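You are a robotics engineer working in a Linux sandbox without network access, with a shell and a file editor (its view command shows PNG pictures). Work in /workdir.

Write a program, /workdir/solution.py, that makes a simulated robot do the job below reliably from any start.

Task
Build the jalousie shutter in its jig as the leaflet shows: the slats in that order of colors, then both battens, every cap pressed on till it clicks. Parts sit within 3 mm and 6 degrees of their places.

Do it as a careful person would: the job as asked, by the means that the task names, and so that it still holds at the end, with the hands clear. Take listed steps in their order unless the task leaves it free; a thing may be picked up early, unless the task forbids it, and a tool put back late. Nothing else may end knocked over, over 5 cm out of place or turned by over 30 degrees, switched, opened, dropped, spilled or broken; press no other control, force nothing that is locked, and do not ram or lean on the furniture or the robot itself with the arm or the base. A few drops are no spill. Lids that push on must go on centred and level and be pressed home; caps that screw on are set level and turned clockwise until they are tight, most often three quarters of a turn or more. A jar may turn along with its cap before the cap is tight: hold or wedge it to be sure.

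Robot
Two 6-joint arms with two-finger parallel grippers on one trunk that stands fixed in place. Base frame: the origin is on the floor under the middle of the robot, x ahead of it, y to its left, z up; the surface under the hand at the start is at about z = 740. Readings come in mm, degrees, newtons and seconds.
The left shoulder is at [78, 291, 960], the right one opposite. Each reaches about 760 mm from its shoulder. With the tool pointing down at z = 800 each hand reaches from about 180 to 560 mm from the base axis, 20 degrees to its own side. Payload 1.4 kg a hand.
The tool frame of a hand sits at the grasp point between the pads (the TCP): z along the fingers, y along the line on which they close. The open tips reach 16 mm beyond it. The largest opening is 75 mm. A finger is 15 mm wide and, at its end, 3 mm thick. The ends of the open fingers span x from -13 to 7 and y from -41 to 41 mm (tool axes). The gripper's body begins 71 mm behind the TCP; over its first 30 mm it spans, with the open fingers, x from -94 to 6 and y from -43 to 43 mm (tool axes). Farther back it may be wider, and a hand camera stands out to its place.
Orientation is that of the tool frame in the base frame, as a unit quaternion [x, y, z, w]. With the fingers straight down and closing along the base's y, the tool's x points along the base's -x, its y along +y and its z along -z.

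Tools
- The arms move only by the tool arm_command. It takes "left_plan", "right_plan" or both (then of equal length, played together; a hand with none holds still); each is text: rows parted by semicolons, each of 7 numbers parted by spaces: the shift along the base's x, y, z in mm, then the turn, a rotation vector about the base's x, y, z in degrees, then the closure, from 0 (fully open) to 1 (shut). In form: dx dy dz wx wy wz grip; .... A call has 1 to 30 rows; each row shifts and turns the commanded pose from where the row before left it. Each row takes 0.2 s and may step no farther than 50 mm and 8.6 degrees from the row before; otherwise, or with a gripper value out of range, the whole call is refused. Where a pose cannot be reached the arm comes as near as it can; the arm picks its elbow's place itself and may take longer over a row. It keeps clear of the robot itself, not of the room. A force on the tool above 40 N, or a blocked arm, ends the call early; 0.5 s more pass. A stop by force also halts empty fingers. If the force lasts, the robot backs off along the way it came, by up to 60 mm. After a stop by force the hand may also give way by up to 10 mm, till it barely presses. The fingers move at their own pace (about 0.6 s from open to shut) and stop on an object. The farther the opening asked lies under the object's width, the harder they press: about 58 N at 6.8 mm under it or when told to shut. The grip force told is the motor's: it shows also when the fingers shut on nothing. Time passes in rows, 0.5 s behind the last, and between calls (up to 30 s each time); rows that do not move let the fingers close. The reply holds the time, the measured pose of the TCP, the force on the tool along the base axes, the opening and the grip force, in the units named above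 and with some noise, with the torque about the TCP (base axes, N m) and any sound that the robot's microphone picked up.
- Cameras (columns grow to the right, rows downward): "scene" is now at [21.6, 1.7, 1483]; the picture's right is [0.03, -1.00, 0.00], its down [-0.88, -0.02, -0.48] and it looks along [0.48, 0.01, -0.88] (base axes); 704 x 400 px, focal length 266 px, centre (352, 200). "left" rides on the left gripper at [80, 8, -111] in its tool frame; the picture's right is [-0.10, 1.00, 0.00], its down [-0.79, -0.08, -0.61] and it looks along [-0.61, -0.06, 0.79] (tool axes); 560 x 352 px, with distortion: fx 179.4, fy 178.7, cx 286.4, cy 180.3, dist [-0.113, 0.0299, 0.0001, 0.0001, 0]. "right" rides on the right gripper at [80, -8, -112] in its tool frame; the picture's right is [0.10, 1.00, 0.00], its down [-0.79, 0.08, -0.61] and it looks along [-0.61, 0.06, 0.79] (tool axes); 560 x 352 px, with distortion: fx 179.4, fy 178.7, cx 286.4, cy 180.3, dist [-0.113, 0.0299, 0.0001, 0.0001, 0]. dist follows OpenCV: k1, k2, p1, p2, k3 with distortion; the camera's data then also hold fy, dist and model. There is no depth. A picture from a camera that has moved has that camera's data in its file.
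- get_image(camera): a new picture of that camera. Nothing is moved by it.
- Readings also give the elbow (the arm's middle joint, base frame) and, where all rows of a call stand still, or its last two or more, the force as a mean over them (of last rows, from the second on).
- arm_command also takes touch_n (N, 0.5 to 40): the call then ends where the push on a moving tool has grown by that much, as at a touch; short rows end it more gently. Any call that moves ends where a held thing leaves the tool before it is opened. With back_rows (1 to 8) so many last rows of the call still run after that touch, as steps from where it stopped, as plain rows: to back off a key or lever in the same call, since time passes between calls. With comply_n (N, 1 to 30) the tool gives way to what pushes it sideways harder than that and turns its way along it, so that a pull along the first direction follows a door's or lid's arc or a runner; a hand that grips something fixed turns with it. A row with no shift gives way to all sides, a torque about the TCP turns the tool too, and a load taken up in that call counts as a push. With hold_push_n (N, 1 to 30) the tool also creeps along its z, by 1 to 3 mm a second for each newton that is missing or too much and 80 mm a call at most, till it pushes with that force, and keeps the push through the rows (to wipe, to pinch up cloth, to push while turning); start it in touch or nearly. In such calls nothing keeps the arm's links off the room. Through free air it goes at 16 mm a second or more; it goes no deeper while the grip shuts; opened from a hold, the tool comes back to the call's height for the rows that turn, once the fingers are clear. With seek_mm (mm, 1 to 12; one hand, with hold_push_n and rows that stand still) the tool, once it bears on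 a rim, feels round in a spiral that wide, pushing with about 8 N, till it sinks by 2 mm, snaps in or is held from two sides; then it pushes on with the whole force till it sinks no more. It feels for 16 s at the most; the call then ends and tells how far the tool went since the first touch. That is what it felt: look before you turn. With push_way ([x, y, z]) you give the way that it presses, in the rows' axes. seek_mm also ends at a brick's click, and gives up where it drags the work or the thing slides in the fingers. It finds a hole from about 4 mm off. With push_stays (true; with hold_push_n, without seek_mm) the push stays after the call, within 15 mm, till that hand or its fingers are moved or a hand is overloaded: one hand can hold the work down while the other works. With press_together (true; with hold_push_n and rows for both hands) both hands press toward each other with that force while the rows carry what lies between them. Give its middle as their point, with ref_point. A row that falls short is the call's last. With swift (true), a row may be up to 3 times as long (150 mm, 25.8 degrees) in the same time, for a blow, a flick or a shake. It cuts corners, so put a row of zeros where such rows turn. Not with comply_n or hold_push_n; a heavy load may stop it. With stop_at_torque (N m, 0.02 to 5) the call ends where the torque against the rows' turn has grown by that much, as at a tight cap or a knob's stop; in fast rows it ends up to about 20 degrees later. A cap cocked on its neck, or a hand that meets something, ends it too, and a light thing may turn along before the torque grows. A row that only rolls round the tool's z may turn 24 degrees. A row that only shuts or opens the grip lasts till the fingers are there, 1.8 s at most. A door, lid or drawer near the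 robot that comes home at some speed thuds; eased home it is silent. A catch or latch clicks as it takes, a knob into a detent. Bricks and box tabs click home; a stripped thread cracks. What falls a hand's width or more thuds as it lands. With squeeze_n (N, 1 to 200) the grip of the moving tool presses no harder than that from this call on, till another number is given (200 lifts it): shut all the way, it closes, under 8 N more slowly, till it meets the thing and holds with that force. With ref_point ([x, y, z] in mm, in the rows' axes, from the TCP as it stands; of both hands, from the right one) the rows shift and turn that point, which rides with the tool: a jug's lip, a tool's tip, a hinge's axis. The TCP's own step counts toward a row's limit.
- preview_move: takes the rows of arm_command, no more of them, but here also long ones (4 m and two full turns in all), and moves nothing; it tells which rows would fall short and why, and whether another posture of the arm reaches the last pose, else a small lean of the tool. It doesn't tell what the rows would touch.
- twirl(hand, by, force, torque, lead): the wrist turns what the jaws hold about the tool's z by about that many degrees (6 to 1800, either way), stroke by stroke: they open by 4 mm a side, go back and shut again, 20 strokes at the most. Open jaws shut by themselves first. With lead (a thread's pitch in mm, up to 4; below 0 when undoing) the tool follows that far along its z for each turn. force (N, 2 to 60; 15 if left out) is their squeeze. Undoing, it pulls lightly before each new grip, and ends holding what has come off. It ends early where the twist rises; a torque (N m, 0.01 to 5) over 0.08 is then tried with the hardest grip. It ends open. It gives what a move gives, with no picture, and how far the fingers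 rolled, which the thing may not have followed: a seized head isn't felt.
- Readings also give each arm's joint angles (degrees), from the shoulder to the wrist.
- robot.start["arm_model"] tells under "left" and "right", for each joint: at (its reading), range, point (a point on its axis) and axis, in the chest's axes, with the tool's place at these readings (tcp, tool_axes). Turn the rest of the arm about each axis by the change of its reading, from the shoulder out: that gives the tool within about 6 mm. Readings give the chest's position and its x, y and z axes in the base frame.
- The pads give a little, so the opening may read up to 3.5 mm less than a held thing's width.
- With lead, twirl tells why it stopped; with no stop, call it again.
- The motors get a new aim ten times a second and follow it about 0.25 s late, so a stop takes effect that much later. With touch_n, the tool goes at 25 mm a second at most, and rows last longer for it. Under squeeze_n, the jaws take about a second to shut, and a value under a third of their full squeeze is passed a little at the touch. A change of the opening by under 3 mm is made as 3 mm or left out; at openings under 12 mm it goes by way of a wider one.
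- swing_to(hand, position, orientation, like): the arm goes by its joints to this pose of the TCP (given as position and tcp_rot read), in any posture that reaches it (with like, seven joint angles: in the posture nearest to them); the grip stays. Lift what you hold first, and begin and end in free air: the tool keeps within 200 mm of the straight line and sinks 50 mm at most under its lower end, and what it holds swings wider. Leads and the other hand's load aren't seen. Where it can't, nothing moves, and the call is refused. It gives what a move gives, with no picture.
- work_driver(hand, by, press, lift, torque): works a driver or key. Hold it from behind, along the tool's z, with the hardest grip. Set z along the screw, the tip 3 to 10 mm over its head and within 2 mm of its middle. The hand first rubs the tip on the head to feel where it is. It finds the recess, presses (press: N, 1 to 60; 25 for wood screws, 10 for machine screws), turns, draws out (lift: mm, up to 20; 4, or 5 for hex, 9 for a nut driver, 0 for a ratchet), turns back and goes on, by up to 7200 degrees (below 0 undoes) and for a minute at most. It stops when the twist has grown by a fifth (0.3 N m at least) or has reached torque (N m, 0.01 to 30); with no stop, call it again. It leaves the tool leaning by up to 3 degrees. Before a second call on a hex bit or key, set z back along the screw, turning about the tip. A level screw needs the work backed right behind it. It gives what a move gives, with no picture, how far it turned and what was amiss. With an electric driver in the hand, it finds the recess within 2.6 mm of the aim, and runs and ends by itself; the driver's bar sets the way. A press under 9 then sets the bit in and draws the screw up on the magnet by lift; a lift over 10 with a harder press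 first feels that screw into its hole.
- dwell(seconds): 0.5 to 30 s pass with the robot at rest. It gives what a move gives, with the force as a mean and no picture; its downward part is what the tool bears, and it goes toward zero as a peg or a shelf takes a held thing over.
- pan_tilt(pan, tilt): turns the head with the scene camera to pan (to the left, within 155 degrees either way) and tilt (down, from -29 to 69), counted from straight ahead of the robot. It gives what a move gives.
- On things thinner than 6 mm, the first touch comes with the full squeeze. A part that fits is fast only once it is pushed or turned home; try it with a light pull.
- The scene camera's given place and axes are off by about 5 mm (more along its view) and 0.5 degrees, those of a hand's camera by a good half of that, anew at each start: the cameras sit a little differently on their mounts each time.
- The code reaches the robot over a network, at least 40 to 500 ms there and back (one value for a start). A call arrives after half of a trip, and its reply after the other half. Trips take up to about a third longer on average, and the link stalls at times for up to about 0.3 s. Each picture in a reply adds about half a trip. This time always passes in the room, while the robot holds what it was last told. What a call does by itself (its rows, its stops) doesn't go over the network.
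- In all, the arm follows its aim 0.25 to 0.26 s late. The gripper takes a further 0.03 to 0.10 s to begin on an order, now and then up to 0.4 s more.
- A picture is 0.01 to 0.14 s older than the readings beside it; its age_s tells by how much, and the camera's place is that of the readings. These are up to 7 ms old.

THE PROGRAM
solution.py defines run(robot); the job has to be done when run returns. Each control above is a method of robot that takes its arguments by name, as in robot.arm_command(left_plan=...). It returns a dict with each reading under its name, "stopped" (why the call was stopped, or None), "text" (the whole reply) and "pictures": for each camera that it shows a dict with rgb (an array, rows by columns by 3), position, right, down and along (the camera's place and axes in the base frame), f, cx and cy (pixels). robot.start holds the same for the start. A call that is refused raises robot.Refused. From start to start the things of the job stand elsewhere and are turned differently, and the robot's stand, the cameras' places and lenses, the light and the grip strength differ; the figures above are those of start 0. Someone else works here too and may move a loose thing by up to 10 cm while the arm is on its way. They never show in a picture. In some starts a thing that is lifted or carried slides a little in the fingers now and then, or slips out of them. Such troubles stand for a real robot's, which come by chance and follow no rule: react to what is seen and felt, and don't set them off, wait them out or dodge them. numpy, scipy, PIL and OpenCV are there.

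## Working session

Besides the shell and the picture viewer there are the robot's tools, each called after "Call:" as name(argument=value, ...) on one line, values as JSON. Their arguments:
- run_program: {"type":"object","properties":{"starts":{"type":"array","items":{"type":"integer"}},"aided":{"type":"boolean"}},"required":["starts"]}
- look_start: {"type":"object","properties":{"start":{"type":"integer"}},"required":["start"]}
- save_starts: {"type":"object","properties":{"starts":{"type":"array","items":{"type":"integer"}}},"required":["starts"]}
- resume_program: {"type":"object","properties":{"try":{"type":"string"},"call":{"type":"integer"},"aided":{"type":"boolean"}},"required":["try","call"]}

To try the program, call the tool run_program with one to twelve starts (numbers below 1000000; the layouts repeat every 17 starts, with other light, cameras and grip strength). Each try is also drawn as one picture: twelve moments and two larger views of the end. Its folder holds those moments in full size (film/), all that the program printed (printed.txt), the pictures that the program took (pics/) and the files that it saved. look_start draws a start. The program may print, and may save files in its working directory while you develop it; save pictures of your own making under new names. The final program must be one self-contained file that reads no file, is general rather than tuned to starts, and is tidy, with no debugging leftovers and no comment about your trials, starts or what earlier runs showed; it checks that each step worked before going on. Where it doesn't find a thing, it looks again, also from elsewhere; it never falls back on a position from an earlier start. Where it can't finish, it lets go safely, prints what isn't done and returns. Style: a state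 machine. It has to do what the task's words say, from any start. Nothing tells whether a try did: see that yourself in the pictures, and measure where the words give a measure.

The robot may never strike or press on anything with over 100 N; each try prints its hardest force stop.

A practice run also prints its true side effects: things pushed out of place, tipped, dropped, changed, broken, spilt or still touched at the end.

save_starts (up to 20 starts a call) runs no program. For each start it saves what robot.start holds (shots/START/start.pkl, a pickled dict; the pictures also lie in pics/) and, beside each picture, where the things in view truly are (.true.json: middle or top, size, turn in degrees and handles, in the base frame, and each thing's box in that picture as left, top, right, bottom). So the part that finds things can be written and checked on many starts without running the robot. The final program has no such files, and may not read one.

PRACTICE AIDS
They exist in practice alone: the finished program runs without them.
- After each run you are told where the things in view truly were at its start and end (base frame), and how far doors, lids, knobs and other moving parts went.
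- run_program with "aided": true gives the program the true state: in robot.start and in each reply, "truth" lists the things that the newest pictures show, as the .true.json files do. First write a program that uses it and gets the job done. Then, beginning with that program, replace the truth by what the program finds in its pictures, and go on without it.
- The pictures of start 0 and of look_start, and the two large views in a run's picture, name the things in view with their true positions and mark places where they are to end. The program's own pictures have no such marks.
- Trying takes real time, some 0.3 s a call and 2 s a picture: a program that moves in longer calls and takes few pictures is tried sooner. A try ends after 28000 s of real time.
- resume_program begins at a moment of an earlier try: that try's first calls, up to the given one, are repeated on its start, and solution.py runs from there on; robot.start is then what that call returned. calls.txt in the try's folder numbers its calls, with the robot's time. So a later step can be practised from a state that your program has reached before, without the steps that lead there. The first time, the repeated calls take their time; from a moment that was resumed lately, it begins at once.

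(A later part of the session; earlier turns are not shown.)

```bash
cd /workdir; sed -n 338,358p src/f_job.py; cat src/e_plan.py
```

```text
        if errand:
            self.berth, *choice = errand
        choice = choice or planner.first_grip(parts, self.berth)
        if choice is None:
            return self.setback(f'no grip brings a part to {self.berth.name}', self.search)
        self.part, self.arm, self.grip = choice
        return self.pick

    def pick(self):
        crew, arm, part = self.crew, self.arm, self.part
        crew.park(crew.other(arm))
        arm.opening, crew.link.clicked = FULL_OPENING, False
        self.tries = self.entries = self.rakes = 0
        crew.go_to(arm, shift(z=STAND_OFF + 10) @ part.pose @ self.best_turn().poses[0])
        view = crew.look(arm)
        if not crew.spot(part, view, 3.0, 8.0):
            crew.bench.mirages.append(part.place())
            raise Trouble('the part is not where it was seen')
        for thing in crew.bench.loose:
            if thing is not part and not isinstance(thing, Slat) and norm(thing.place() - part.place()) < 220:
                crew.spot(thing, view, 2.5)


# ---------------------------------------------------------------- grips and berths

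PAD, TIP = np.array([2.0, 0.0, 12.0]), np.array([[-3.0, 0.0, 16.0], [6.0, 0.0, 16.0]])
UPRIGHT = np.array([0.0, 0.0, -1.0])
GAPE, LET_GO = 14.0, 7.0


class Grips:
    """Poses of the tool in a part's axes, the widths that they close on, and how awkward they are."""

    def __init__(self, poses, widths, costs):
        self.poses = np.reshape(poses, (-1, 4, 4))
        self.widths, self.costs = (np.broadcast_to(values, len(self.poses)) for values in (widths, costs))

    def __getitem__(self, which):
        return Grips(self.poses[which], self.widths[which], self.costs[which])

    def __add__(self, other):
        return Grips(np.r_[self.poses, other.poses], np.r_[self.widths, other.widths], np.r_[self.costs, other.costs])

    def __len__(self):
        return len(self.poses)

    def plus(self, costs):
        """Those grips that are still possible with these further costs."""
        return Grips(self.poses, self.widths, self.costs + costs)[np.isfinite(costs)]

    def shortlist(self, count, chance):
        return self[np.argsort(self.costs + chance.exponential(0.6, len(self)))[:count]]

    def under(self, symmetries):
        count = len(symmetries)
        return Grips(symmetries @ self.poses[:, None], self.widths.repeat(count), self.costs.repeat(count))


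def pinch(offset, lean, floor):
    """Grips from above that close along y at x = offset, lean toward x, and reach down to z = floor."""
    leaning = turn(Y, -lean) @ DOWN
    lowest = carry(leaning, TIP - PAD)[..., Z].min(-1)
    return shift(offset, 0.0, floor - lowest) @ leaning @ shift(*-PAD)


def slat_grips():
    """By the faces, or by the long edges when it lies flat."""
    offset, lean = grid(np.arange(-48, 49, 12), np.arange(-20, 56, 5)).T
    costs = (offset / 45) ** 2 + ((lean - 20) / 40) ** 2
    return (Grips(pinch(offset, lean, SLAT_HALF[Z] - 15), 2 * SLAT_HALF[Y], costs)
            + Grips(turn(X, -90.0) @ pinch(offset, lean, 1 - SLAT_HALF[Y]), 2 * SLAT_HALF[Z], costs + 1)[::3])


def batten_grips():
    """Across the width; rolled so that the pads bear on two opposite edges; or by the faces at a corner."""
    offset, lean, roll = grid(np.arange(-140, 141, 20), np.arange(-24, 65, 8), (0, -15, 15, -21, 21)).T
    cos, sin = np.cos(np.radians(roll)), np.abs(np.sin(np.radians(roll)))
    bite = np.where(roll == 0, BATTEN_HALF[Z] - 1, np.abs(BATTEN_HALF[Y] * sin - BATTEN_HALF[Z] * cos) + 5)
    costs = (offset / 80) ** 2 + ((lean - 15) / 45) ** 2 + (roll / 11) ** 2
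    across = Grips(turn(X, roll) @ pinch(offset, lean, -bite), 2 * (BATTEN_HALF[Y] * cos + BATTEN_HALF[Z] * sin), costs)
    heading, flip = grid(np.arange(10, 91, 8), (0, 180)).T
    corner = shift(BATTEN_HALF[X] - 13, 13 - BATTEN_HALF[Y]) @ turn(Z, heading) @ turn(X, -90.0) @ turn(Z, flip)
    return across + Grips(corner @ shift(*-PAD), 2 * BATTEN_HALF[Z], 3.0)


def cap_grips():
    lean = np.r_[-50:45:5, 45:58:1.25]
    return Grips(pinch(0.0, lean, 3.5 - CAP_HEIGHT / 2), 2 * CAP_RADIUS, ((lean - 15) / 30) ** 2)


def postures():
    """Poses of the hand at every heading and lean, with the edge of its fingertips at the origin."""
    heading, lean = grid(np.arange(0, 360, 15), np.arange(-45, 61, 7.5)).T
    return Grips(turn(Z, heading) @ turn(Y, -lean) @ DOWN @ shift(*-TIP[(lean >= 0) * 1].T), 0.0, (lean / 30) ** 2)


HALF_TURNS = np.array([np.eye(4)] + [turn(axis, 180.0) for axis in (Z, X, Y)])
GRIPS = {Slat: slat_grips(), Batten: batten_grips(), Cap: cap_grips()}
POSTURES = postures()
PART_SKIN = {kind: kind.SOLID.skin(14) for kind in GRIPS}
SYMMETRIES = {Slat: HALF_TURNS, Batten: HALF_TURNS, Cap: turn(Z, np.arange(0.0, 360.0, 5.0))}
MOUTH = np.array([[0.0, 0.0, -CAP_HEIGHT / 2]])


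class Berth:
    """Where a part belongs. It goes in along its z and meets the frame `entry` mm before it is home.

    `stops` lists how far from home its going in is checked, and `releases` how far from home it may be let go.
    `targets` are the poses that will do; a cap may come a little tilted, since it rights itself.
    """

    def __init__(self, name, kind, colour, home, entry=0.0, stops=(), releases=(0,)):
        self.name, self.kind, self.colour, self.home, self.way = name, kind, colour, home, -home[:3, Z]
        self.entry, self.stops, self.releases = entry, stops, releases
        self.targets, self.costs = home @ HALF_TURNS, np.zeros(len(HALF_TURNS))
        if kind is Cap:
            heading, tilt = grid(np.arange(0, 360, 6 if entry else 12), (0, -7, 7)).T
            self.targets = home @ shift(*MOUTH[0]) @ turn(Z, heading) @ turn(Y, tilt) @ shift(*-MOUTH[0])
            self.costs = (tilt / 5) ** 2

    def short_of(self, pose, length):
        return shift(*-length * self.way) @ pose

    def offsets(self, pose, wanted):
        """By how much the corners of a part's leading end are off where they should be."""
        depths = carry(wanted, self.kind.SOLID.corners) @ self.way
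        leading = MOUTH if self.kind is Cap else self.kind.SOLID.corners[depths > depths.max() - 1]
        return carry(pose, leading) - carry(wanted, leading)

    def aside(self, pose, wanted):
        return norm(np.cross(self.offsets(pose, wanted), self.way)).max()

    def behind(self, pose, wanted):
        return -(self.offsets(pose, wanted) @ self.way).min()


def berths(frame, order):
    """The leaflet's steps: the slats from the right, the far and the near batten, and the caps."""
    result = [Berth(f'slat {number + 1}', Slat, colour, frame.pose @ shift(0.0, y + 14.8, 25.9) @ turn(X, GROOVE_SLANT),
                    52.0, (43, 36), (4, 8, 12, 17, 23)) for number, (y, colour) in enumerate(zip(GROOVES, order))]
    result += [Berth(f'the {name} batten', Batten, 'green', frame.pose @ shift(x, 0.0, FRAME_TOP + BATTEN_HALF[Z])
                     @ turn(Z, 90.0), PIN_TOP - FRAME_TOP, (8,), (2, 5, 8, 10, 12))
               for name, x in (('far', PINS[0, X]), ('near', PINS[-1, X]))]
    height = FRAME_TOP + 2 * BATTEN_HALF[Z]
    return result + [Berth(f'cap {number + 1}', Cap, 'brass', frame.pose @ shift(x, y, height + CAP_HEIGHT / 2),
                           PIN_TOP - height) for number, (x, y) in enumerate(PINS)]


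# ---------------------------------------------------------------- planning

PARKED = np.array([-45.0, 2.0, 98.0, 65.0, 90.0, 0.0])
STAND_OFF = 40.0
SWAP_COST, RELAY_COST, LAST_RESORT = 2.0, 3.0, 40.0
WITHDRAWAL, RUN_UP, RAKED_TO = 28.0, 16.0, (660.0, 675.0, 690.0)


def strain(spare, least, weight=18.0):
    """The cost of working with this much to spare; a little less than the least is a last resort."""
    return np.select([spare > least, spare > least - 1.5], [weight / (np.maximum(spare, 0) + 2), LAST_RESORT], np.inf)


def off_trunk(points):
    """How far a cloud of points keeps from the trunk and the shoulders."""
    return np.maximum(points[..., X] - 160.0, np.abs(points[..., Y]) - 400.0).min(-1)


class Planner:
    """Chooses grips, hand-overs, viewpoints and routes that the arms can reach and that touch nothing.

    With some `whim` it strays from its best choice, so that a step that failed is tried in another way.
    """

    def __init__(self, arms, bench, chance, whim=0.0):
        self.arms, self.bench, self.chance, self.whim, self.spots = arms, bench, chance, whim, {}

    def other(self, arm):
        return self.arms[arm is self.arms[0]]

    def uniform(self, low, high, count):
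        return self.chance.uniform(low, high, (count,) + np.shape(low))

    def room(self, arm, tools, openings, things):
        """How much room the hand has to spare at each pose. The fingertips may go right down to the table."""
        points, margins = arm.skin(tools, openings)
        height = points[..., Z] - TABLE
        height = np.where((margins == 0) & (height > 0.3), np.inf, height - 0.3)
        return np.minimum(off_trunk(points) - 15, (np.minimum(distance(points, things, 40.0), height) - margins).min(-1))

    def whole_room(self, arm, angles, opening, things, laden=True):
        """The same for the whole arm with what it carries."""
        frames = arm.calibration.frames(angles)
        points, margins = arm.skin(frames[:, 6], opening)
        if laden and arm.part:
            load = carry(frames[:, 6] @ inverse(arm.grip), PART_SKIN[type(arm.part)])
            points, margins = np.concatenate([points, load], 1), np.r_[margins, np.zeros(load.shape[1])]
        trunk = off_trunk(points)
        points = np.concatenate([points] + [carry(frames[:, joint], LINK_SKIN[joint][:, :3]) for joint in LINKS], 1)
        margins = np.concatenate([margins] + [LINK_SKIN[joint][:, 3] for joint in LINKS])
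        return np.minimum(trunk, (np.minimum(distance(points, things), points[..., Z] - TABLE) - margins).min(-1))

    def obstacles(self, arm):
        other = self.other(arm)
        return self.bench.things() + other.body() + ([other.part] if other.part else [])

    def rate(self, arm, tools, openings, way, stretch, things):
        """The cost of working at each of these poses of the tool, coming along a way and drawing back."""
        stations = shift(*np.outer(-way, (0, 0.4 * stretch, stretch)))[:, None] @ tools.reshape(-1, 4, 4)
        stations = np.concatenate([stations, stations[:1] @ shift(z=-WITHDRAWAL)])
        costs = strain(arm.calibration.solve(stations)[1].min(0), 2.5)
        costs += self.chance.exponential(self.whim, len(costs))
        openings = np.broadcast_to(openings, tools.shape[:-2]).ravel()
        for which in np.array_split(np.flatnonzero(np.isfinite(costs)), np.isfinite(costs).sum() // 300 + 1):
            costs[which] += strain(self.room(arm, stations[:, which], openings[which], things).min(0), 0.0, 4.0)
        return costs.reshape(tools.shape[:-2])

    def grips(self, arm, kind):
        """The grips in which the palm and the camera stay off the part."""
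        grips, palm = GRIPS[kind], PALM_SKIN[arm.side]
        return grips[(kind.SOLID.distance(carry(grips.poses, palm[:, :3])) - palm[:, 3]).min(-1) > 4]

    def picking(self, arm, part, grips, things=None):
        """The cost of picking a part up, for each grip and symmetry."""
        tools = part.pose @ SYMMETRIES[type(part)] @ grips.poses[:, None]
        return self.rate(arm, tools, grips.widths[:, None] + GAPE, UPRIGHT, STAND_OFF, things or self.bench.things(part))

    def placing(self, arm, berth, grips):
        """The cost of putting a part in its berth, for each grip, target and point of release."""
        tools = berth.targets @ grips.poses[:, None]
        return np.stack([self.rate(arm, berth.short_of(tools, release), grips.widths[:, None] + LET_GO, berth.way,
                                   berth.entry + 25 - release, self.bench.things()) + berth.costs + 0.07 * release
                         for release in berth.releases], -1)

    def meetings(self, kind):
        """Poses in free air in which a part might change hands."""
        poses = shift(*self.uniform((320, -120, 900), (480, 120, 1020), 3000).T)
        poses[:, :3, :3] = Rotation.from_quat(self.chance.normal(size=(3000, 4))).as_matrix()
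        return self.in_free_air(kind, poses)

    def in_free_air(self, kind, poses):
        return poses[carry(poses, kind.SOLID.corners)[..., Z].min(-1) > TABLE + 125]

    def swapping(self, giver, gives, takes, meetings):
        """Yields, for each grip of the giver, the cost of handing over to each of the taker's at each meeting."""
        taker = self.other(giver)
        giving, taking = (strain(arm.calibration.solve(meetings @ grips.poses[:, None])[1], 10)
                          for arm, grips in ((giver, gives), (taker, takes)))
        points, margins = taker.skin(takes.poses, takes.widths + GAPE)
        for pose, width, cost in zip(gives.poses, gives.widths, giving):
            room = (distance(points, giver.hand(pose, width + GAPE)) - margins).min(-1)
            yield np.where(room > 10, SWAP_COST + 15 / np.maximum(room, 1) + takes.costs, np.inf)[:, None] + cost + taking

    def takes(self, taker, berth, swaps):
        """The best grips for the hand that takes a part over, with what the rest of the way costs."""
        grips = self.grips(taker, berth.kind)
        grips = grips.shortlist(120, self.chance) if swaps else grips
        return self.onward(taker, berth, grips, swaps).shortlist(24, self.chance).under(SYMMETRIES[berth.kind])

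    def free_spots(self):
        """Places on the table, before the frame, where a cap can be put down."""
        spots = shift(*grid((-265, -195), np.arange(-180, 181, 90), (CAP_HEIGHT / 2,)).T)
        spots = self.bench.frame.pose @ spots
        return [Berth('the table', Cap, 'brass', spot)
                for spot in spots[distance(spots[:, :3, 3], self.bench.things()) > 45]]

    def relays(self, berth):
        """Free spots from which a cap can go straight to its berth, and what that costs."""
        if berth not in self.spots:
            grips = [self.onward(arm, berth, self.grips(arm, Cap), 0).shortlist(8, self.chance) for arm in self.arms]
            costs = {spot: min((self.picking(arm, Cap(spot.home), some).min(1) + some.costs).min(initial=np.inf)
                               for arm, some in zip(self.arms, grips)) for spot in self.free_spots()}
            self.spots[berth] = [(spot, costs[spot] + RELAY_COST) for spot in sorted(costs, key=costs.get)
                                 if np.isfinite(costs[spot])]
        return self.spots[berth]

    def onward(self, arm, berth, grips, swaps):
        """Adds to these grips the cost of bringing a part to its berth, changing grips at most so often."""
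        if not len(grips):
            return grips
        direct = grips.plus(self.placing(arm, berth, grips).min((1, 2)))
        if not swaps:
            return direct
        few = grips.shortlist(5 if berth.kind is Cap else 30, self.chance)
        if berth.kind is Cap:
            costs = [self.placing(arm, spot, few).min((1, 2)) + cost for spot, cost in self.relays(berth)[:8]]
            return direct + few.plus(np.min(costs + [np.full(len(few), np.inf)], 0))
        takes = self.takes(self.other(arm), berth, swaps - 1)
        costs = [each.min(initial=np.inf) for each in self.swapping(arm, few, takes, self.meetings(berth.kind))]
        return direct + few.plus(np.array(costs))

    def first_grip(self, parts, berth):
        """The part to pick up for a berth, the arm and the grip; None if it cannot be done."""
        picks, options = [], []
        for part, arm in itertools.product(parts, self.arms):
            grips = self.grips(arm, berth.kind)
            picks.append((part, arm, grips.plus(self.picking(arm, part, grips).min(1))))
        for swaps, good_enough in enumerate((5.5, LAST_RESORT, np.inf)):
            for part, arm, grips in picks:
                grips = self.onward(arm, berth, grips, swaps)
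                if len(grips):
                    options.append((grips.costs.min(), part, arm, grips[grips.costs.argmin()]))
            options.sort(key=lambda option: option[0])
            if options and options[0][0] < good_enough:
                return options[0][1:]
        return None

    def errand(self, caps, limit):
        """A free spot, and the cap, the arm and the grip to bring one of these there; None if that costs too much."""
        options = []
        for cap, arm in itertools.product(caps, self.arms):
            grips = self.grips(arm, Cap)
            grips = grips.plus(self.picking(arm, cap, grips).min(1) - grips.costs)
            for spot in self.free_spots() if len(grips) and grips.costs.min() < limit else []:
                costs = grips.costs + self.placing(arm, spot, grips).min((1, 2))
                options.append((costs.min(), spot, cap, arm, grips[costs.argmin()]))
        best = min(options, key=lambda option: option[0], default=(np.inf,))
        return best[1:] if np.isfinite(best[0]) else None

    def fetching(self, cap):
        """The cost of picking a cap up when the frame has its battens and caps on."""
        things = self.bench.fixtures() + [Thing([box((-98, 98), (-152, 152), (0, 56)), box((-91, 91), (-118, 118), (0, 70))],
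                                                self.bench.frame.pose)]
        return min(self.picking(arm, cap, self.grips(arm, Cap)[::-2], things).min() for arm in self.arms)

    def raking(self, arm, cap, batten, grips, least_room):
        """Ways to draw a cap nearer with a batten's side: the cost, the grip, the batten's last pose and the stroke."""
        toward, things = cap.place() - shoulder(arm.side), self.bench.things(batten, cap)
        turned, afterward = grips.under(HALF_TURNS), {}
        for side, angle, dip, reach in grid((1, -1), np.arange(16, 57, 4), (3, 7, 12, 18, 24), RAKED_TO):
            touching = (shift(*cap.place()) @ turn(Z, side * angle + np.degrees(np.arctan2(toward[Y], toward[X])))
                        @ shift(26 - 0.55 * dip, -side * (BATTEN_HALF[Y] + CAP_RADIUS), BATTEN_HALF[Z] - CAP_HEIGHT / 2 - 1)
                        @ turn(Y, dip) @ shift(-BATTEN_HALF[X]))
            way, length = side * touching[:3, Y], max(norm(toward[:2]) - reach, 20) / np.sin(np.radians(angle))
            poses = shift(*np.outer(way, np.linspace(-RUN_UP, length, 8))) @ touching
            room = min(distance(carry(poses, PART_SKIN[Batten]), things).min(),
                       distance(cap.place() + np.outer(np.linspace(0, length, 5), way), things).min() - 20)
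            if room < least_room:
                continue
            costs = self.rate(arm, poses[[0, -1], None] @ turned.poses, turned.widths, UPRIGHT, STAND_OFF, things).max(0)
            costs += turned.costs
            best = costs.argmin()
            if np.isfinite(costs[best]) and (side, angle, reach) not in afterward:
                afterward[side, angle, reach] = self.fetching(Cap(shift(*length * way) @ cap.pose))
            if np.isfinite(costs[best]) and afterward[side, angle, reach] < LAST_RESORT:
                yield (costs[best] + 20 / room + dip / 8 + length / 100 + 3 * afterward[side, angle, reach],
                       grips[best // len(HALF_TURNS)], poses[-1] @ HALF_TURNS[best % len(HALF_TURNS)],
                       (RUN_UP + length) * way)

    def rake_grip(self, battens, caps):
        """The batten, the arm and the grip with which these caps are best drawn nearer; None if none will do."""
        options = []
        for batten, arm in itertools.product(battens, self.arms):
            grips = self.grips(arm, Batten)
            grips = grips.plus(self.picking(arm, batten, grips).min(1))
            options += [(cost, batten, arm, grip) for cap in caps if len(grips)
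                        for cost, grip, _, _ in self.raking(arm, cap, batten, grips, 7)]
        return min(options, key=lambda option: option[0])[1:] if options else None

    def poking(self, part, point, way, stretch):
        """The arm and the pose of its shut hand that best push on a point of a part."""
        tools, things = shift(*point) @ POSTURES.poses, self.bench.things()
        costs = np.array([self.rate(arm, shift(*-2 * way) @ tools, 0.0, way, stretch, things) for arm in self.arms])
        palms = np.array([distance(arm.skin(tools, 0.0)[0][:, -len(PALM_SKIN[1]):], [part]).min(1) for arm in self.arms])
        costs = np.where(palms > 5, costs + POSTURES.costs + 2 * norm(tools[:, :3, Z] - way), np.inf)
        if not np.isfinite(costs.min()):
            raise Trouble('no hand gets at the part to push it')
        which, pose = np.unravel_index(costs.argmin(), costs.shape)
        return self.arms[which], tools[pose]

    def resting(self, arm):
        """A pose of the tool at which what it holds lies low over a free place of the table; a cap stands upright."""
        places = shift(*grid((330, 420), np.arange(-400, 401, 100), (0,)).T)
        tools = (places[:, None] @ POSTURES.poses).reshape(-1, 4, 4)
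        skin = carry(inverse(arm.grip), PART_SKIN[type(arm.part)])
        tools = shift(z=TABLE - np.minimum(carry(tools, skin)[..., Z].min(-1), -1.0)) @ tools
        points, things = carry(tools, skin), self.bench.things()
        costs = self.rate(arm, tools, arm.width + LET_GO, UPRIGHT, STAND_OFF, things) + points[..., Z].mean(-1) / 3
        costs += 15 * norm((tools @ inverse(arm.grip))[:, :3, Z] + UPRIGHT) * isinstance(arm.part, Cap)
        costs[distance(points, things).min(-1) < (35 if isinstance(arm.part, Cap) else 15)] = np.inf
        if not np.isfinite(costs.min()):
            raise Trouble('there is no place to put the part down')
        return tools[costs.argmin()]

    def hand_over(self, giver, berth, swaps):
        """The cost, the taker's grip and the part's pose for the best hand-over; None if there is none."""
        takes, meetings, best = self.takes(self.other(giver), berth, swaps - 1), self.meetings(berth.kind), None
        for _ in range(3):
            costs = next(self.swapping(giver, Grips(giver.grip, giver.width, 0.0), takes, meetings))
            costs += 0.004 * norm(giver.calibration.solve(meetings @ giver.grip)[0] - giver.aim)
            ranked = list(zip(*np.unravel_index(np.argsort(costs, None)[:min(np.isfinite(costs).sum(), 60)], costs.shape)))
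            best = next(((costs[take, meeting], takes[take], meetings[meeting]) for take, meeting in ranked
                         if self.can_meet(giver, takes[take], meetings[meeting], 9)), best)
            if ranked:
                near = meetings[[meeting for _, meeting in ranked[:12]]].repeat(100, 0)
                meetings = self.in_free_air(berth.kind, moved(near, self.chance.normal(0, (25,) * 3 + (10,) * 3, (len(near), 6))))
        return best

    def can_meet(self, giver, take, pose, spare):
        """Tells whether each hand can come and go while the other holds the part at this pose."""
        taker, backs = self.other(giver), shift(z=-np.linspace(0, STAND_OFF + 15, 4))
        (giving, slack), (taking, more) = (arm.calibration.solve(pose @ grip @ backs)
                                           for arm, grip in ((giver, giver.grip), (taker, take.poses[0])))
        things, gape = self.bench.things(), max(take.widths[0], giver.width) + GAPE
        return (min(slack.min(), more.min()) > spare
                and self.whole_room(giver, giving, gape, things + taker.body(taking[0], gape), False).min() > spare
                and self.whole_room(taker, taking, gape, things + giver.body(giving[0], gape)).min() > spare)

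    def viewpoints(self, arm, spot, distances, room, things, count):
        """Angles at which the arm has room and its camera sees a spot beyond the fingertips."""
        toward = spot - shoulder(arm.side)
        heading, tilt, lean, aside, ahead, far = self.uniform((-110, -40, 0, -35, 3, distances[0]),
                                                              (110, 40, 80, 35, 26, distances[1]), 8000).T
        seen = shift(*arm.calibration.mount[:3, 3]) @ turn(X, aside) @ turn(Y, -ahead) @ shift(z=far)
        tools = (shift(*spot) @ turn(Z, heading + np.degrees(np.arctan2(toward[Y], toward[X]))) @ turn(X, tilt)
                 @ turn(Y, -lean) @ DOWN @ shift(*-seen[:, :3, 3].T))
        angles, slack = arm.calibration.solve(tools)
        angles, found = angles[slack > 8], np.zeros((0, 6))
        for some in np.array_split(angles, len(angles) // 300 + 1):
            if len(found) < count:
                found = np.vstack([found, some[self.whole_room(arm, some, FULL_OPENING, things) > room]])
        return found[:count]

    def insight(self, arm, angles, opening, part, others):
        """What a picture from these angles would tell about a part's pose relative to the frame."""
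        body, things = arm.body(angles, opening), self.bench.things(part) + [part]
        view = View(arm.lens, body[2].pose @ arm.calibration.mount, body[:3] + others)
        marks = np.vstack([Edges(view, mark, things).slopes(view) for mark in self.bench.landmarks()])
        edges = Edges(view, part, things)
        both = np.c_[edges.slopes(part), edges.slopes(view), np.ones(len(edges.points))] / edges.tolerances[:, None]
        information = both.T @ both
        information[6:, 6:] += block_diag(marks.T @ marks + inverse(spread(view, (2, 2, 2, 0.3, 0.3, 0.3))), FRINGE ** -2)
        return information[:6, :6] - information[:6, 6:] @ np.linalg.solve(information[6:, 6:], information[6:, :6])

    def lookouts(self, arm, part, known, in_view, in_the_way):
        """Angles from which an arm's camera adds most to what is known of a part's pose, the best first."""
        things = self.bench.things() + [part] + in_the_way
        candidates = self.viewpoints(arm, part.place(), (150, 400), 20, things, 60)
        if self.whole_room(arm, arm.aim[None], FULL_OPENING, things)[0] > 20:
            candidates = np.vstack([candidates, arm.aim])
        known = known + inverse(spread(part, (2,) * 6))
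        sizes = np.r_[1, 1, 1, [np.radians(0.7 * part.SOLID.extent[X])] * 3] ** 2
        costs = [np.sqrt(np.diag(inverse(known + self.insight(arm, angles, FULL_OPENING, part, in_view))) @ sizes)
                 * (1 + 0.0006 * norm(angles - arm.aim)) for angles in candidates]
        return np.vstack([candidates[np.argsort(costs)], PARKED])

    def watching(self, worker, poses):
        """Lookouts for the idle arm while the other takes its part through these poses; the first one counts."""
        stations, part = worker.calibration.solve(poses @ worker.grip)[0], copy.copy(worker.part)
        part.pose, bodies = poses[0], [worker.body(angles) for angles in stations]
        known = self.insight(worker, stations[0], worker.width, part, [])
        return self.lookouts(self.other(worker), part, known, bodies[0], sum(bodies, [worker.part]))

    def route(self, arm, goal, wanted):
        """Waypoints by which the arm gets to these angles without touching anything; None if there are none."""
        things, opening = self.obstacles(arm), max(arm.opening, arm.width)
        ends = np.array([arm.aim, goal])
        lifts = shift(*self.uniform((-90, -60, 30), (10, 60, 170), 20).T)
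        lifted = arm.calibration.solve(lifts[:, None] @ arm.calibration.frames(ends)[:, 6])[0].reshape(-1, 6)
        between = ends[0] + self.uniform((0,), (1,), 50) * (goal - ends[0]) + self.chance.normal(0, 22, (50, 6))
        nodes = np.vstack([ends, PARKED, lifted, between])
        angles, slack = arm.calibration.solve(arm.calibration.frames(nodes)[:, 6])
        rooms = self.whole_room(arm, nodes, opening, things)
        usable = (np.arange(len(nodes)) < 2) | ((slack > 5) & (rooms > wanted + 5) & (norm(angles - nodes) < 1))
        if rooms[1] < 0:
            return None
        nodes, rooms = nodes[usable], rooms[usable]
        lengths = norm((nodes[:, None] - nodes) * (1, 1, 0.8, 0.5, 0.4, 0.3)) + 3
        proven = np.zeros(lengths.shape, bool)
        for _ in range(150):
            total, before = dijkstra(lengths, indices=1, return_predecessors=True)
            if not np.isfinite(total[0]):
                return None
            path = [0]
            while path[-1] != 1:
                path.append(before[path[-1]])
            for a, b in zip(path, path[1:]):
                if not proven[a, b]:
                    room = self.whole_room(arm, np.array(arm.steps(nodes[a], nodes[b], 12)), opening, things).min()
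                    if room < min(wanted, min(rooms[a], rooms[b]) - 1, max(0.7 * min(rooms[a], rooms[b]), 0)):
                        lengths[a, b] = lengths[b, a] = np.inf
                        break
                    proven[a, b] = proven[b, a] = True
            else:
                return nodes[path[1:]]
        return None
```

```bash
cd /workdir; cat src/c_kin.py
```

```text
# ---------------------------------------------------------------- the arm's shape

UPPER_ARM, FOREARM, WRIST_LINK, ELBOW_BEND = 264.0, 252.24, 74.0, 13.76
TOOL_OFFSET = np.array([44.0, 0.0, 166.3])
JOINT_RANGE = np.array([[-148, 173], [-88, 118], [0, 160], [-88, 88], [10, 170], [-118, 118]], float)
STRAIGHTEST_ELBOW, LONGEST_SPAN = 20.0, 515.0
FULL_OPENING = 75.0


def shoulder(side):
    return np.array([60.0, -300.0 * side, 960.0])


def chain(side, joints):
    """The poses of the six joints and of the tool; `side` is 1 for the right arm and -1 for the left."""
    q = np.moveaxis(joints, -1, 0)
    steps = [shift(*shoulder(side)) @ turn(Z, side * q[0]),
             shift(20.0) @ turn(Y, q[1]),
             shift(z=UPPER_ARM) @ turn(Y, q[2] - ELBOW_BEND),
             shift(z=FOREARM) @ turn(Y, q[3] + ELBOW_BEND - 90),
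             shift(WRIST_LINK) @ turn(Z, side * (90 - q[4])),
             turn(X, side * q[5]),
             turn(Y, 90.0) @ shift(*TOOL_OFFSET)]
    return np.stack(list(itertools.accumulate(steps, np.matmul)), -3)


def joint_axes(side, frames):
    return np.stack([frames[..., k, :3, axis] * sign for k, (axis, sign) in
                     enumerate([(Z, side), (Y, 1), (Y, 1), (Y, 1), (Z, -side), (X, side)])], -2)


def jacobian(side, joints):
    """The tool's shift and turn for a degree of each joint."""
    frames = chain(side, joints)
    axes = joint_axes(side, frames)
    shifts = np.cross(axes, frames[..., 6:, :3, 3] - frames[..., :6, :3, 3]) * np.radians(1)
    return np.swapaxes(np.concatenate([shifts, axes], -1), -1, -2)


def solve_joints(side, pose):
    """The joint angles for a pose of the tool, and the distance from shoulder to wrist."""
    wrist = pose[..., :3, 3] - pose[..., :3, :3] @ TOOL_OFFSET - shoulder(side)
    yaw = np.degrees(np.arctan2(wrist[..., Y], wrist[..., X]))
    hand = turn(Z, -yaw) @ pose @ turn(Y, -90.0)
    pitch = np.arctan2(-hand[..., Z, X], hand[..., X, X])
    out = np.hypot(wrist[..., X], wrist[..., Y]) - WRIST_LINK * np.cos(pitch) - 20.0
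    up = wrist[..., Z] + WRIST_LINK * np.sin(pitch)
    span = np.hypot(out, up)
    bend = np.arccos(np.clip((span ** 2 - UPPER_ARM ** 2 - FOREARM ** 2) / (2 * UPPER_ARM * FOREARM), -1, 1))
    lift = np.degrees(np.arctan2(out, up) - np.arctan2(FOREARM * np.sin(bend), UPPER_ARM + FOREARM * np.cos(bend)))
    elbow = np.degrees(bend) + ELBOW_BEND
    swivel = np.degrees(np.arcsin(np.clip(hand[..., Y, X], -1, 1)))
    roll = np.degrees(np.arctan2(-hand[..., Y, Z], hand[..., Y, Y]))
    return np.stack([side * yaw, lift, elbow, np.degrees(pitch) - lift - elbow + 90,
                     90 - side * swivel, side * roll], -1), span


def gravity_load(side, joints):
    """Roughly the torque, in N m, that the arm's own weight puts on each joint."""
    frames = chain(side, joints)
    places = frames[..., :3, 3]
    centres = np.stack([(places[..., 1, :] + places[..., 2, :]) / 2, (places[..., 2, :] + places[..., 3, :]) / 2,
                        places[..., 4, :], carry(frames[..., 6, :, :], np.array([[-35.0, 0, -100]]))[..., 0, :]], -2)
    weights = np.array([15.0, 10.0, 7.0, 8.0]) * (np.array([1, 2, 3, 5]) >= np.arange(6)[:, None])
    levers = weights @ centres - weights.sum(1)[:, None] * places[..., :6, :]
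    return (np.cross(levers, (0, 0, -0.001)) * joint_axes(side, frames)).sum(-1)


def finger(side):
    """The tip, the shank and the root of a shut finger, in the tool's axes."""
    end, waist = grid((-3, 6), (0, 3.5 * side), (16,)), grid((-20, 6), (0, 6.5 * side), (-6,))
    root = grid((-62, 6), (side, 26 * side), (-58,))
    return [Solid(np.vstack([end, waist])), Solid(np.vstack([waist, root])), box((-90, 6), (0, 26 * side), (-71, -58))]


def skin(solids, spacings, margins):
    """Rows of a point on these solids and the distance that it has to keep from things."""
    clouds = [solid.skin(spacing) for solid, spacing in zip(solids, spacings)]
    return np.vstack([np.c_[cloud, np.full(len(cloud), margin)] for cloud, margin in zip(clouds, margins)])


MOUNTS = {side: shift(80.0, -7.9 * side, -111.5) @ turn(Z, 90 - 5.6 * side) @ turn(X, -37.75) for side in (1, -1)}
FINGERS = {side: finger(side) for side in (1, -1)}
PALM = [box((-94, 6), (-45, 45), (-101, -63)), lathe([(33, -101), (33, -195)], x=-44.0, facets=8)]
CAMERA = {side: [Solid(carry(MOUNTS[side], grid((-11, 11), (-11, 11), (-22, 0)))),
                 Solid(np.vstack([centre + grid(*[(-4, 4)] * 3) for centre in ((-15, 0, -140), (84, -8 * side, -126))]))]
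          for side in (1, -1)}
LINKS = {1: box((-40, 40), (-40, 40), (-30, UPPER_ARM + 30)), 2: box((-60, 35), (-38, 38), (-30, FOREARM + 25)),
         3: box((-30, WRIST_LINK + 30), (-38, 38), (-35, 60))}
FINGER_SKIN = skin(FINGERS[1], (7, 16, 35), (0.0, 1.5, 5.0))
PALM_SKIN = {side: skin(PALM + CAMERA[side], (35, 40, 14, 20), (6.0, 10.0, 1.5, 3.0)) for side in (1, -1)}
LINK_SKIN = {joint: skin([solid], (55,), (10.0,)) for joint, solid in LINKS.items()}


class Jaws(Thing):
    """The outline of the wide open gripper, as the camera on it sees it."""

    def __init__(self, side):
        super().__init__([], np.eye(4), 'black')
        jaw = np.array([((6.5, 40.35, 11.6), (6.5, 42.5, -0.55), (0, -1, 0)),
                        ((6.5, 43.45, -9.3), (6.5, 50.15, -25.7), (0, -1, 0)),
                        ((-12.9, 37.15, 5.3), (-35.1, 38.35, -19.4), (0, 1, 0))])
        palm = np.array([((5.7, 9, -63.6), (5.7, 24, -63.6), (0, 0, -1)), ((5.7, -3, -71.4), (5.7, -13, -71.3), (0, 0, -1))])
        lines = np.vstack([jaw, jaw * (1, -1, 1), palm * (1, -side, 1)])
        self.marks = np.array([(point, unit(b - a), inward) for a, b, inward in lines for point in np.linspace(a, b, 10)])

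    def edges(self, eye):
        return self.marks


# ---------------------------------------------------------------- the arm's errors

class Calibration:
    """A Kalman filter for where the links truly are, given what the motors read."""
    BASE, OFFSET, SAG, PLAY, TOOL, PASSING = range(6)
    SPREAD = np.array([(10, 10, 3, 0.4, 0.6, 0.8), (1.5,) * 6, (0.001, 0.05, 0.05, 0.5, 0.5, 0.5), (0.06,) * 6,
                       (2, 2, 2, 0.6, 0.6, 0.6), (0.15, 0.06, 0.06, 0.12, 0.1, 0.1)])

    def __init__(self, side):
        self.side, self.mount = side, MOUNTS[side]
        self.state = np.zeros((6, 6))
        self.state[self.PLAY] = 0.15, 0.07, 0.03, 0.05, 0.08, 0.05
        self.covariance = np.diag(self.SPREAD.ravel() ** 2)

    def error(self, joints, sense):
        """By how much the links differ from the motors, which last turned in the given sense."""
        state = self.state
        return (state[self.OFFSET] + state[self.SAG] * gravity_load(self.side, joints)
                - state[self.PLAY] * sense + state[self.PASSING])

    def ends(self):
        """The corrections at the arm's base and at its tool."""
        middle = shift(550.0, 0.0, TABLE)
        return moved(middle, self.state[self.BASE]) @ inverse(middle), moved(np.eye(4), self.state[self.TOOL])

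    def frames(self, angles):
        base, tool = self.ends()
        frames = base @ chain(self.side, angles)
        frames[..., 6, :, :] = frames[..., 6, :, :] @ tool
        return frames

    def solve(self, poses):
        """The links' angles for poses of the tool, and how many degrees or mm these leave to the limits."""
        base, tool = self.ends()
        angles, span = solve_joints(self.side, inverse(base) @ poses @ inverse(tool))
        joints = angles - self.state[self.OFFSET]
        slack = np.minimum(joints - JOINT_RANGE[:, 0], JOINT_RANGE[:, 1] - joints).min(-1)
        return angles, np.minimum(slack, LONGEST_SPAN - span)

    def camera(self, joints, sense):
        return self.frames(joints + self.error(joints, sense))[6] @ self.mount

    def slopes(self, joints, sense):
        """How the camera's pose changes with each number of the state."""
        state, camera, columns = self.state, self.camera(joints, sense), []
        for change in np.eye(36).reshape(36, 6, 6) * 0.01:
            self.state = state + change
            columns.append(difference(camera, self.camera(joints, sense)) * 100)
        self.state = state
        return np.array(columns).T

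    def travel(self, degrees):
        """Lets the errors that pass with each move fade."""
        keep = np.ones((6, 6))
        keep[self.PASSING] = np.exp(-(degrees + degrees.mean()) / 12)
        self.state = self.state * keep
        keep = keep.ravel()
        self.covariance = self.covariance * np.outer(keep, keep) + np.diag(self.SPREAD.ravel() ** 2 * (1 - keep ** 2))

    def doubt(self, joints, sense):
        slopes = self.slopes(joints, sense)
        return slopes @ self.covariance @ slopes.T

    def learn(self, joints, sense, fit):
        start, prior = self.state, inverse(self.covariance)
        for _ in range(2):
            slopes = self.slopes(joints, sense)
            miss = difference(self.camera(joints, sense), fit.pose) + slopes @ (self.state - start).ravel()
            self.covariance = inverse(prior + slopes.T @ fit.information @ slopes)
            self.state = start + (self.covariance @ slopes.T @ (fit.information @ miss + fit.pull)).reshape(6, 6)

    def find_mount(self, lens, pictures):
        """Finds where the camera sits on the hand; in the brightest of several pictures only the gripper is dark."""
        view = View(lens, MOUNTS[self.side], [], np.max(pictures, 0))
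        fit = best_fit(view, [(view, Jaws(self.side))], [], spread(view, (3, 3, 3, 0.3, 0.3, 0.3)), 0.93, 20)
        if fit.share < 0.7:
            raise Trouble('the fingers are not seen clearly')
        self.mount = view.pose


# ---------------------------------------------------------------- moving an arm

class Trouble(Exception):
    """A step did not work out."""


class Link:
    """The robot, its latest readings, and whether it has heard something click."""

    def __init__(self, robot):
        self.robot, self.readings, self.clicked = robot, robot.start, False

    def ask(self, control, **arguments):
        try:
            reply = getattr(self.robot, control)(**arguments)
        except self.robot.Refused as refusal:
            raise Trouble(f'{control} was refused: {refusal}') from refusal
        self.clicked |= bool(re.search('heard:.*(snap|click)', reply['text']))
        return reply

    def call(self, control, **arguments):
        self.readings = self.ask(control, **arguments)
        return self.readings

    def picture(self, camera):
        return self.ask('get_image', camera=camera)['pictures'][camera]


class Arm:
    """Leads the links along paths, making up for the joints' friction, play and softness."""
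    STIFFNESS = np.radians([400.0, 400.0, 400.0, 18.0, 18.0, 18.0])

    def __init__(self, link, name):
        self.link, self.name, self.side = link, name, 1 if name == 'right' else -1
        self.calibration, self.lens = Calibration(self.side), Lens(link.readings['pictures'][name])
        self.friction, self.bias, self.sense = np.array([0.12, 0.42, 0.35, 0.8, 0.55, 0.52]), np.zeros(6), np.ones(6)
        self.opening, self.part, self.grip, self.width = FULL_OPENING, None, None, 0.0
        self.order = self.joints = self.aim = self.turning_point = self.haven = self.adrift = None
        self.restart()

    def reading(self, name):
        return np.array(self.link.readings[f'{self.name}_{name}'])

    def read_pose(self):
        pose = shift(*self.reading('position'))
        pose[:3, :3] = Rotation.from_quat(self.reading('tcp_rot')).as_matrix()
        return pose

    def restart(self):
        """Goes on from the measured pose, where the robot's own aim is not known."""
        self.order, self.adrift = self.read_pose(), True
        self.joints = solve_joints(self.side, self.order)[0]
        self.aim = self.turning_point = self.angles()

    def take_aim(self):
        """Tells the robot its aim outright; later rows then count from a known pose."""
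        quaternion = Rotation.from_matrix(self.order[:3, :3]).as_quat()
        self.link.call('swing_to', hand=self.name, position=self.order[:3, 3].tolist(), orientation=quaternion.tolist())
        self.adrift = False

    def angles(self):
        return self.joints + self.calibration.error(self.joints, self.sense)

    def tool(self):
        return self.calibration.frames(self.angles())[6]

    def lag(self, way):
        """How far the tool has stayed behind its aim."""
        return (self.calibration.frames(self.aim)[6] - self.tool())[:3, 3] @ way

    def holds(self):
        return self.part is not None and self.reading('grip_width') > self.width - 5

    def learn(self, fit):
        """Corrects the calibration by a fit of the camera's pose."""
        before = self.angles()
        self.calibration.learn(self.joints, self.sense, fit)
        change = self.angles() - before
        self.aim, self.turning_point = self.aim + change, self.turning_point + change
        self.carry_part()

    def hand(self, tool, opening):
        fingers = [Thing(FINGERS[side], tool @ shift(y=side * opening / 2)) for side in (1, -1)]
        return fingers + [Thing(PALM, tool), Thing(CAMERA[self.side], tool)]

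    def body(self, angles=None, opening=None):
        """The arm as things: two fingers, the palm, the camera and the links."""
        frames = self.calibration.frames(self.angles() if angles is None else angles)
        return (self.hand(frames[6], self.reading('grip_width') if opening is None else opening)
                + [Thing([solid], frames[joint]) for joint, solid in LINKS.items()])

    def skin(self, tools, openings):
        """Points on the hand at each of these poses and openings, and the distance that each has to keep."""
        jaw = FINGER_SKIN[:, :3] + np.multiply.outer(openings, (0, 0.5, 0))[..., None, :]
        palm = PALM_SKIN[self.side]
        points = [carry(tools, jaw), carry(tools, jaw * (1, -1, 1)), carry(tools, palm[:, :3])]
        return np.concatenate(points, -2), np.r_[FINGER_SKIN[:, 3], FINGER_SKIN[:, 3], palm[:, 3]]

    def send(self, orders):
        """Plays poses in the robot's own reckoning, which counts in tenths."""
        rows = []
        for order in orders:
            length, angle = gap(self.order, order)
            for pieces in range(int(max(length / 48, angle / 8.3)) + 1, 0, -1):
                step = (difference(self.order, order) / pieces).round(1)
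                rows.append(' '.join(f'{value:.1f}' for value in step) + f' {1 - self.opening / FULL_OPENING:.2f}')
                self.order = moved(self.order, step)
        for first in range(0, len(rows), 30):
            reply = self.link.call('arm_command', **{f'{self.name}_plan': ';'.join(rows[first:first + 30])})
            if reply['stopped']:
                self.restart()
                self.carry_part()
                raise Trouble(reply['stopped'])
        self.joints = solve_joints(self.side, self.read_pose())[0]
        self.carry_part()
        if self.part and not self.holds():
            raise Trouble('the part has left the fingers')

    def carry_part(self):
        if self.part:
            self.part.pose = self.tool() @ inverse(self.grip)

    def follow(self, path, rest=2, push=(0.0, 0.0, 0.0)):
        """Leads the links through a path of angles, a row for each, bearing down with `push` newtons."""
        orders = []
        for angles in path:
            ahead = (angles - self.turning_point) * self.sense
            self.sense = np.where(ahead < -0.08, -self.sense, self.sense)
            self.turning_point = np.where((ahead > 0) | (ahead < -0.08), angles, self.turning_point)
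            self.calibration.travel(np.abs(angles - self.aim))
            self.aim, joints = angles, angles - self.calibration.error(angles, self.sense)
            load = jacobian(self.side, angles)[:3].T @ push / np.radians(1000) / self.STIFFNESS
            order = joints + self.friction * self.sense + self.bias + load
            order[2] = max(order[2], STRAIGHTEST_ELBOW)
            orders.append(chain(self.side, order)[6])
        self.send(orders + orders[-1:] * rest)

    def steps(self, start, goal, pace):
        """Angles that lead straight to the goal, at about `pace` mm a row."""
        tools = self.calibration.frames(np.linspace(start, goal, 6))[:, 6]
        shifts, turns = gap(tools[:-1], tools[1:])
        count = int(max(shifts.max(), turns.max() * 5.5) * 5 / pace) + 1
        return list(np.linspace(start, goal, count + 1)[1:])

    def sweep_through(self, waypoints):
        """Moves briskly through waypoints in free air and eases into the last, its haven for close work."""
        if self.adrift:
            self.take_aim()
        path, self.haven = [self.aim], None
        for waypoint in waypoints:
            path += self.steps(path[-1], waypoint, 36)
        self.follow(path[1:-1] + [path[-1] + (path[-2] - path[-1]) * share for share in (0.4, 0.15, 0.05, 0)], rest=3)
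        self.haven = self.calibration.frames(self.aim)[6]

    def line(self, pose, pace):
        """Moves the tool on a straight line, at `pace` mm a row."""
        start = self.calibration.frames(self.aim)[6]
        step = difference(start, pose)
        count = int(max(norm(step[:3]), norm(step[3:]) * 3) / pace) + 1
        angles, slack = self.calibration.solve(np.array([moved(start, step * (k + 1) / count) for k in range(count)]))
        if slack.min() < -1:
            raise Trouble(f'the {self.name} arm cannot follow a line')
        self.follow(angles)

    def settle(self, pose, way, tolerance=1.2):
        """Comes slowly to a pose along a way, so that every joint's friction and play are taken up."""
        for attempt in range(5):
            (back, goal), slack = self.calibration.solve(np.array([shift(*-6 * way) @ pose, pose]))
            if slack.min() < -1:
                raise Trouble(f'the {self.name} arm cannot reach its pose')
            lead = np.where(np.abs(goal - back) > 0.1, goal - back, 0.1 * self.sense)
            back = goal - np.sign(lead) * np.maximum(np.abs(lead), 0.35)
            self.follow(self.steps(self.aim, back, 8) + list(np.linspace(back, goal, 5)), rest=1)
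            lag = np.clip(self.aim - self.angles(), -1.5, 1.5) * (0.7 if attempt == 0 else 0.45)
            self.bias, self.friction = self.bias + 0.85 * lag, np.clip(self.friction + 0.15 * lag * self.sense, 0.03, 2)
            miss = difference(pose, self.tool())
            if max(norm(np.cross(miss[:3], way)), abs(miss[:3] @ way) / 2, norm(miss[3:]) * 1.3) < tolerance:
                return

    def set_jaws(self, opening):
        self.opening = float(np.clip(opening, 0, FULL_OPENING))
        self.send([self.order] * 4)
        return float(self.reading('grip_width'))

    def snap(self):
        """Takes a picture; its camera's data tell where the motors have come to rest."""
        picture = self.link.picture(self.name)
        self.joints = solve_joints(self.side, camera_pose(picture) @ inverse(MOUNTS[self.side]))[0]
        return picture['rgb']
```

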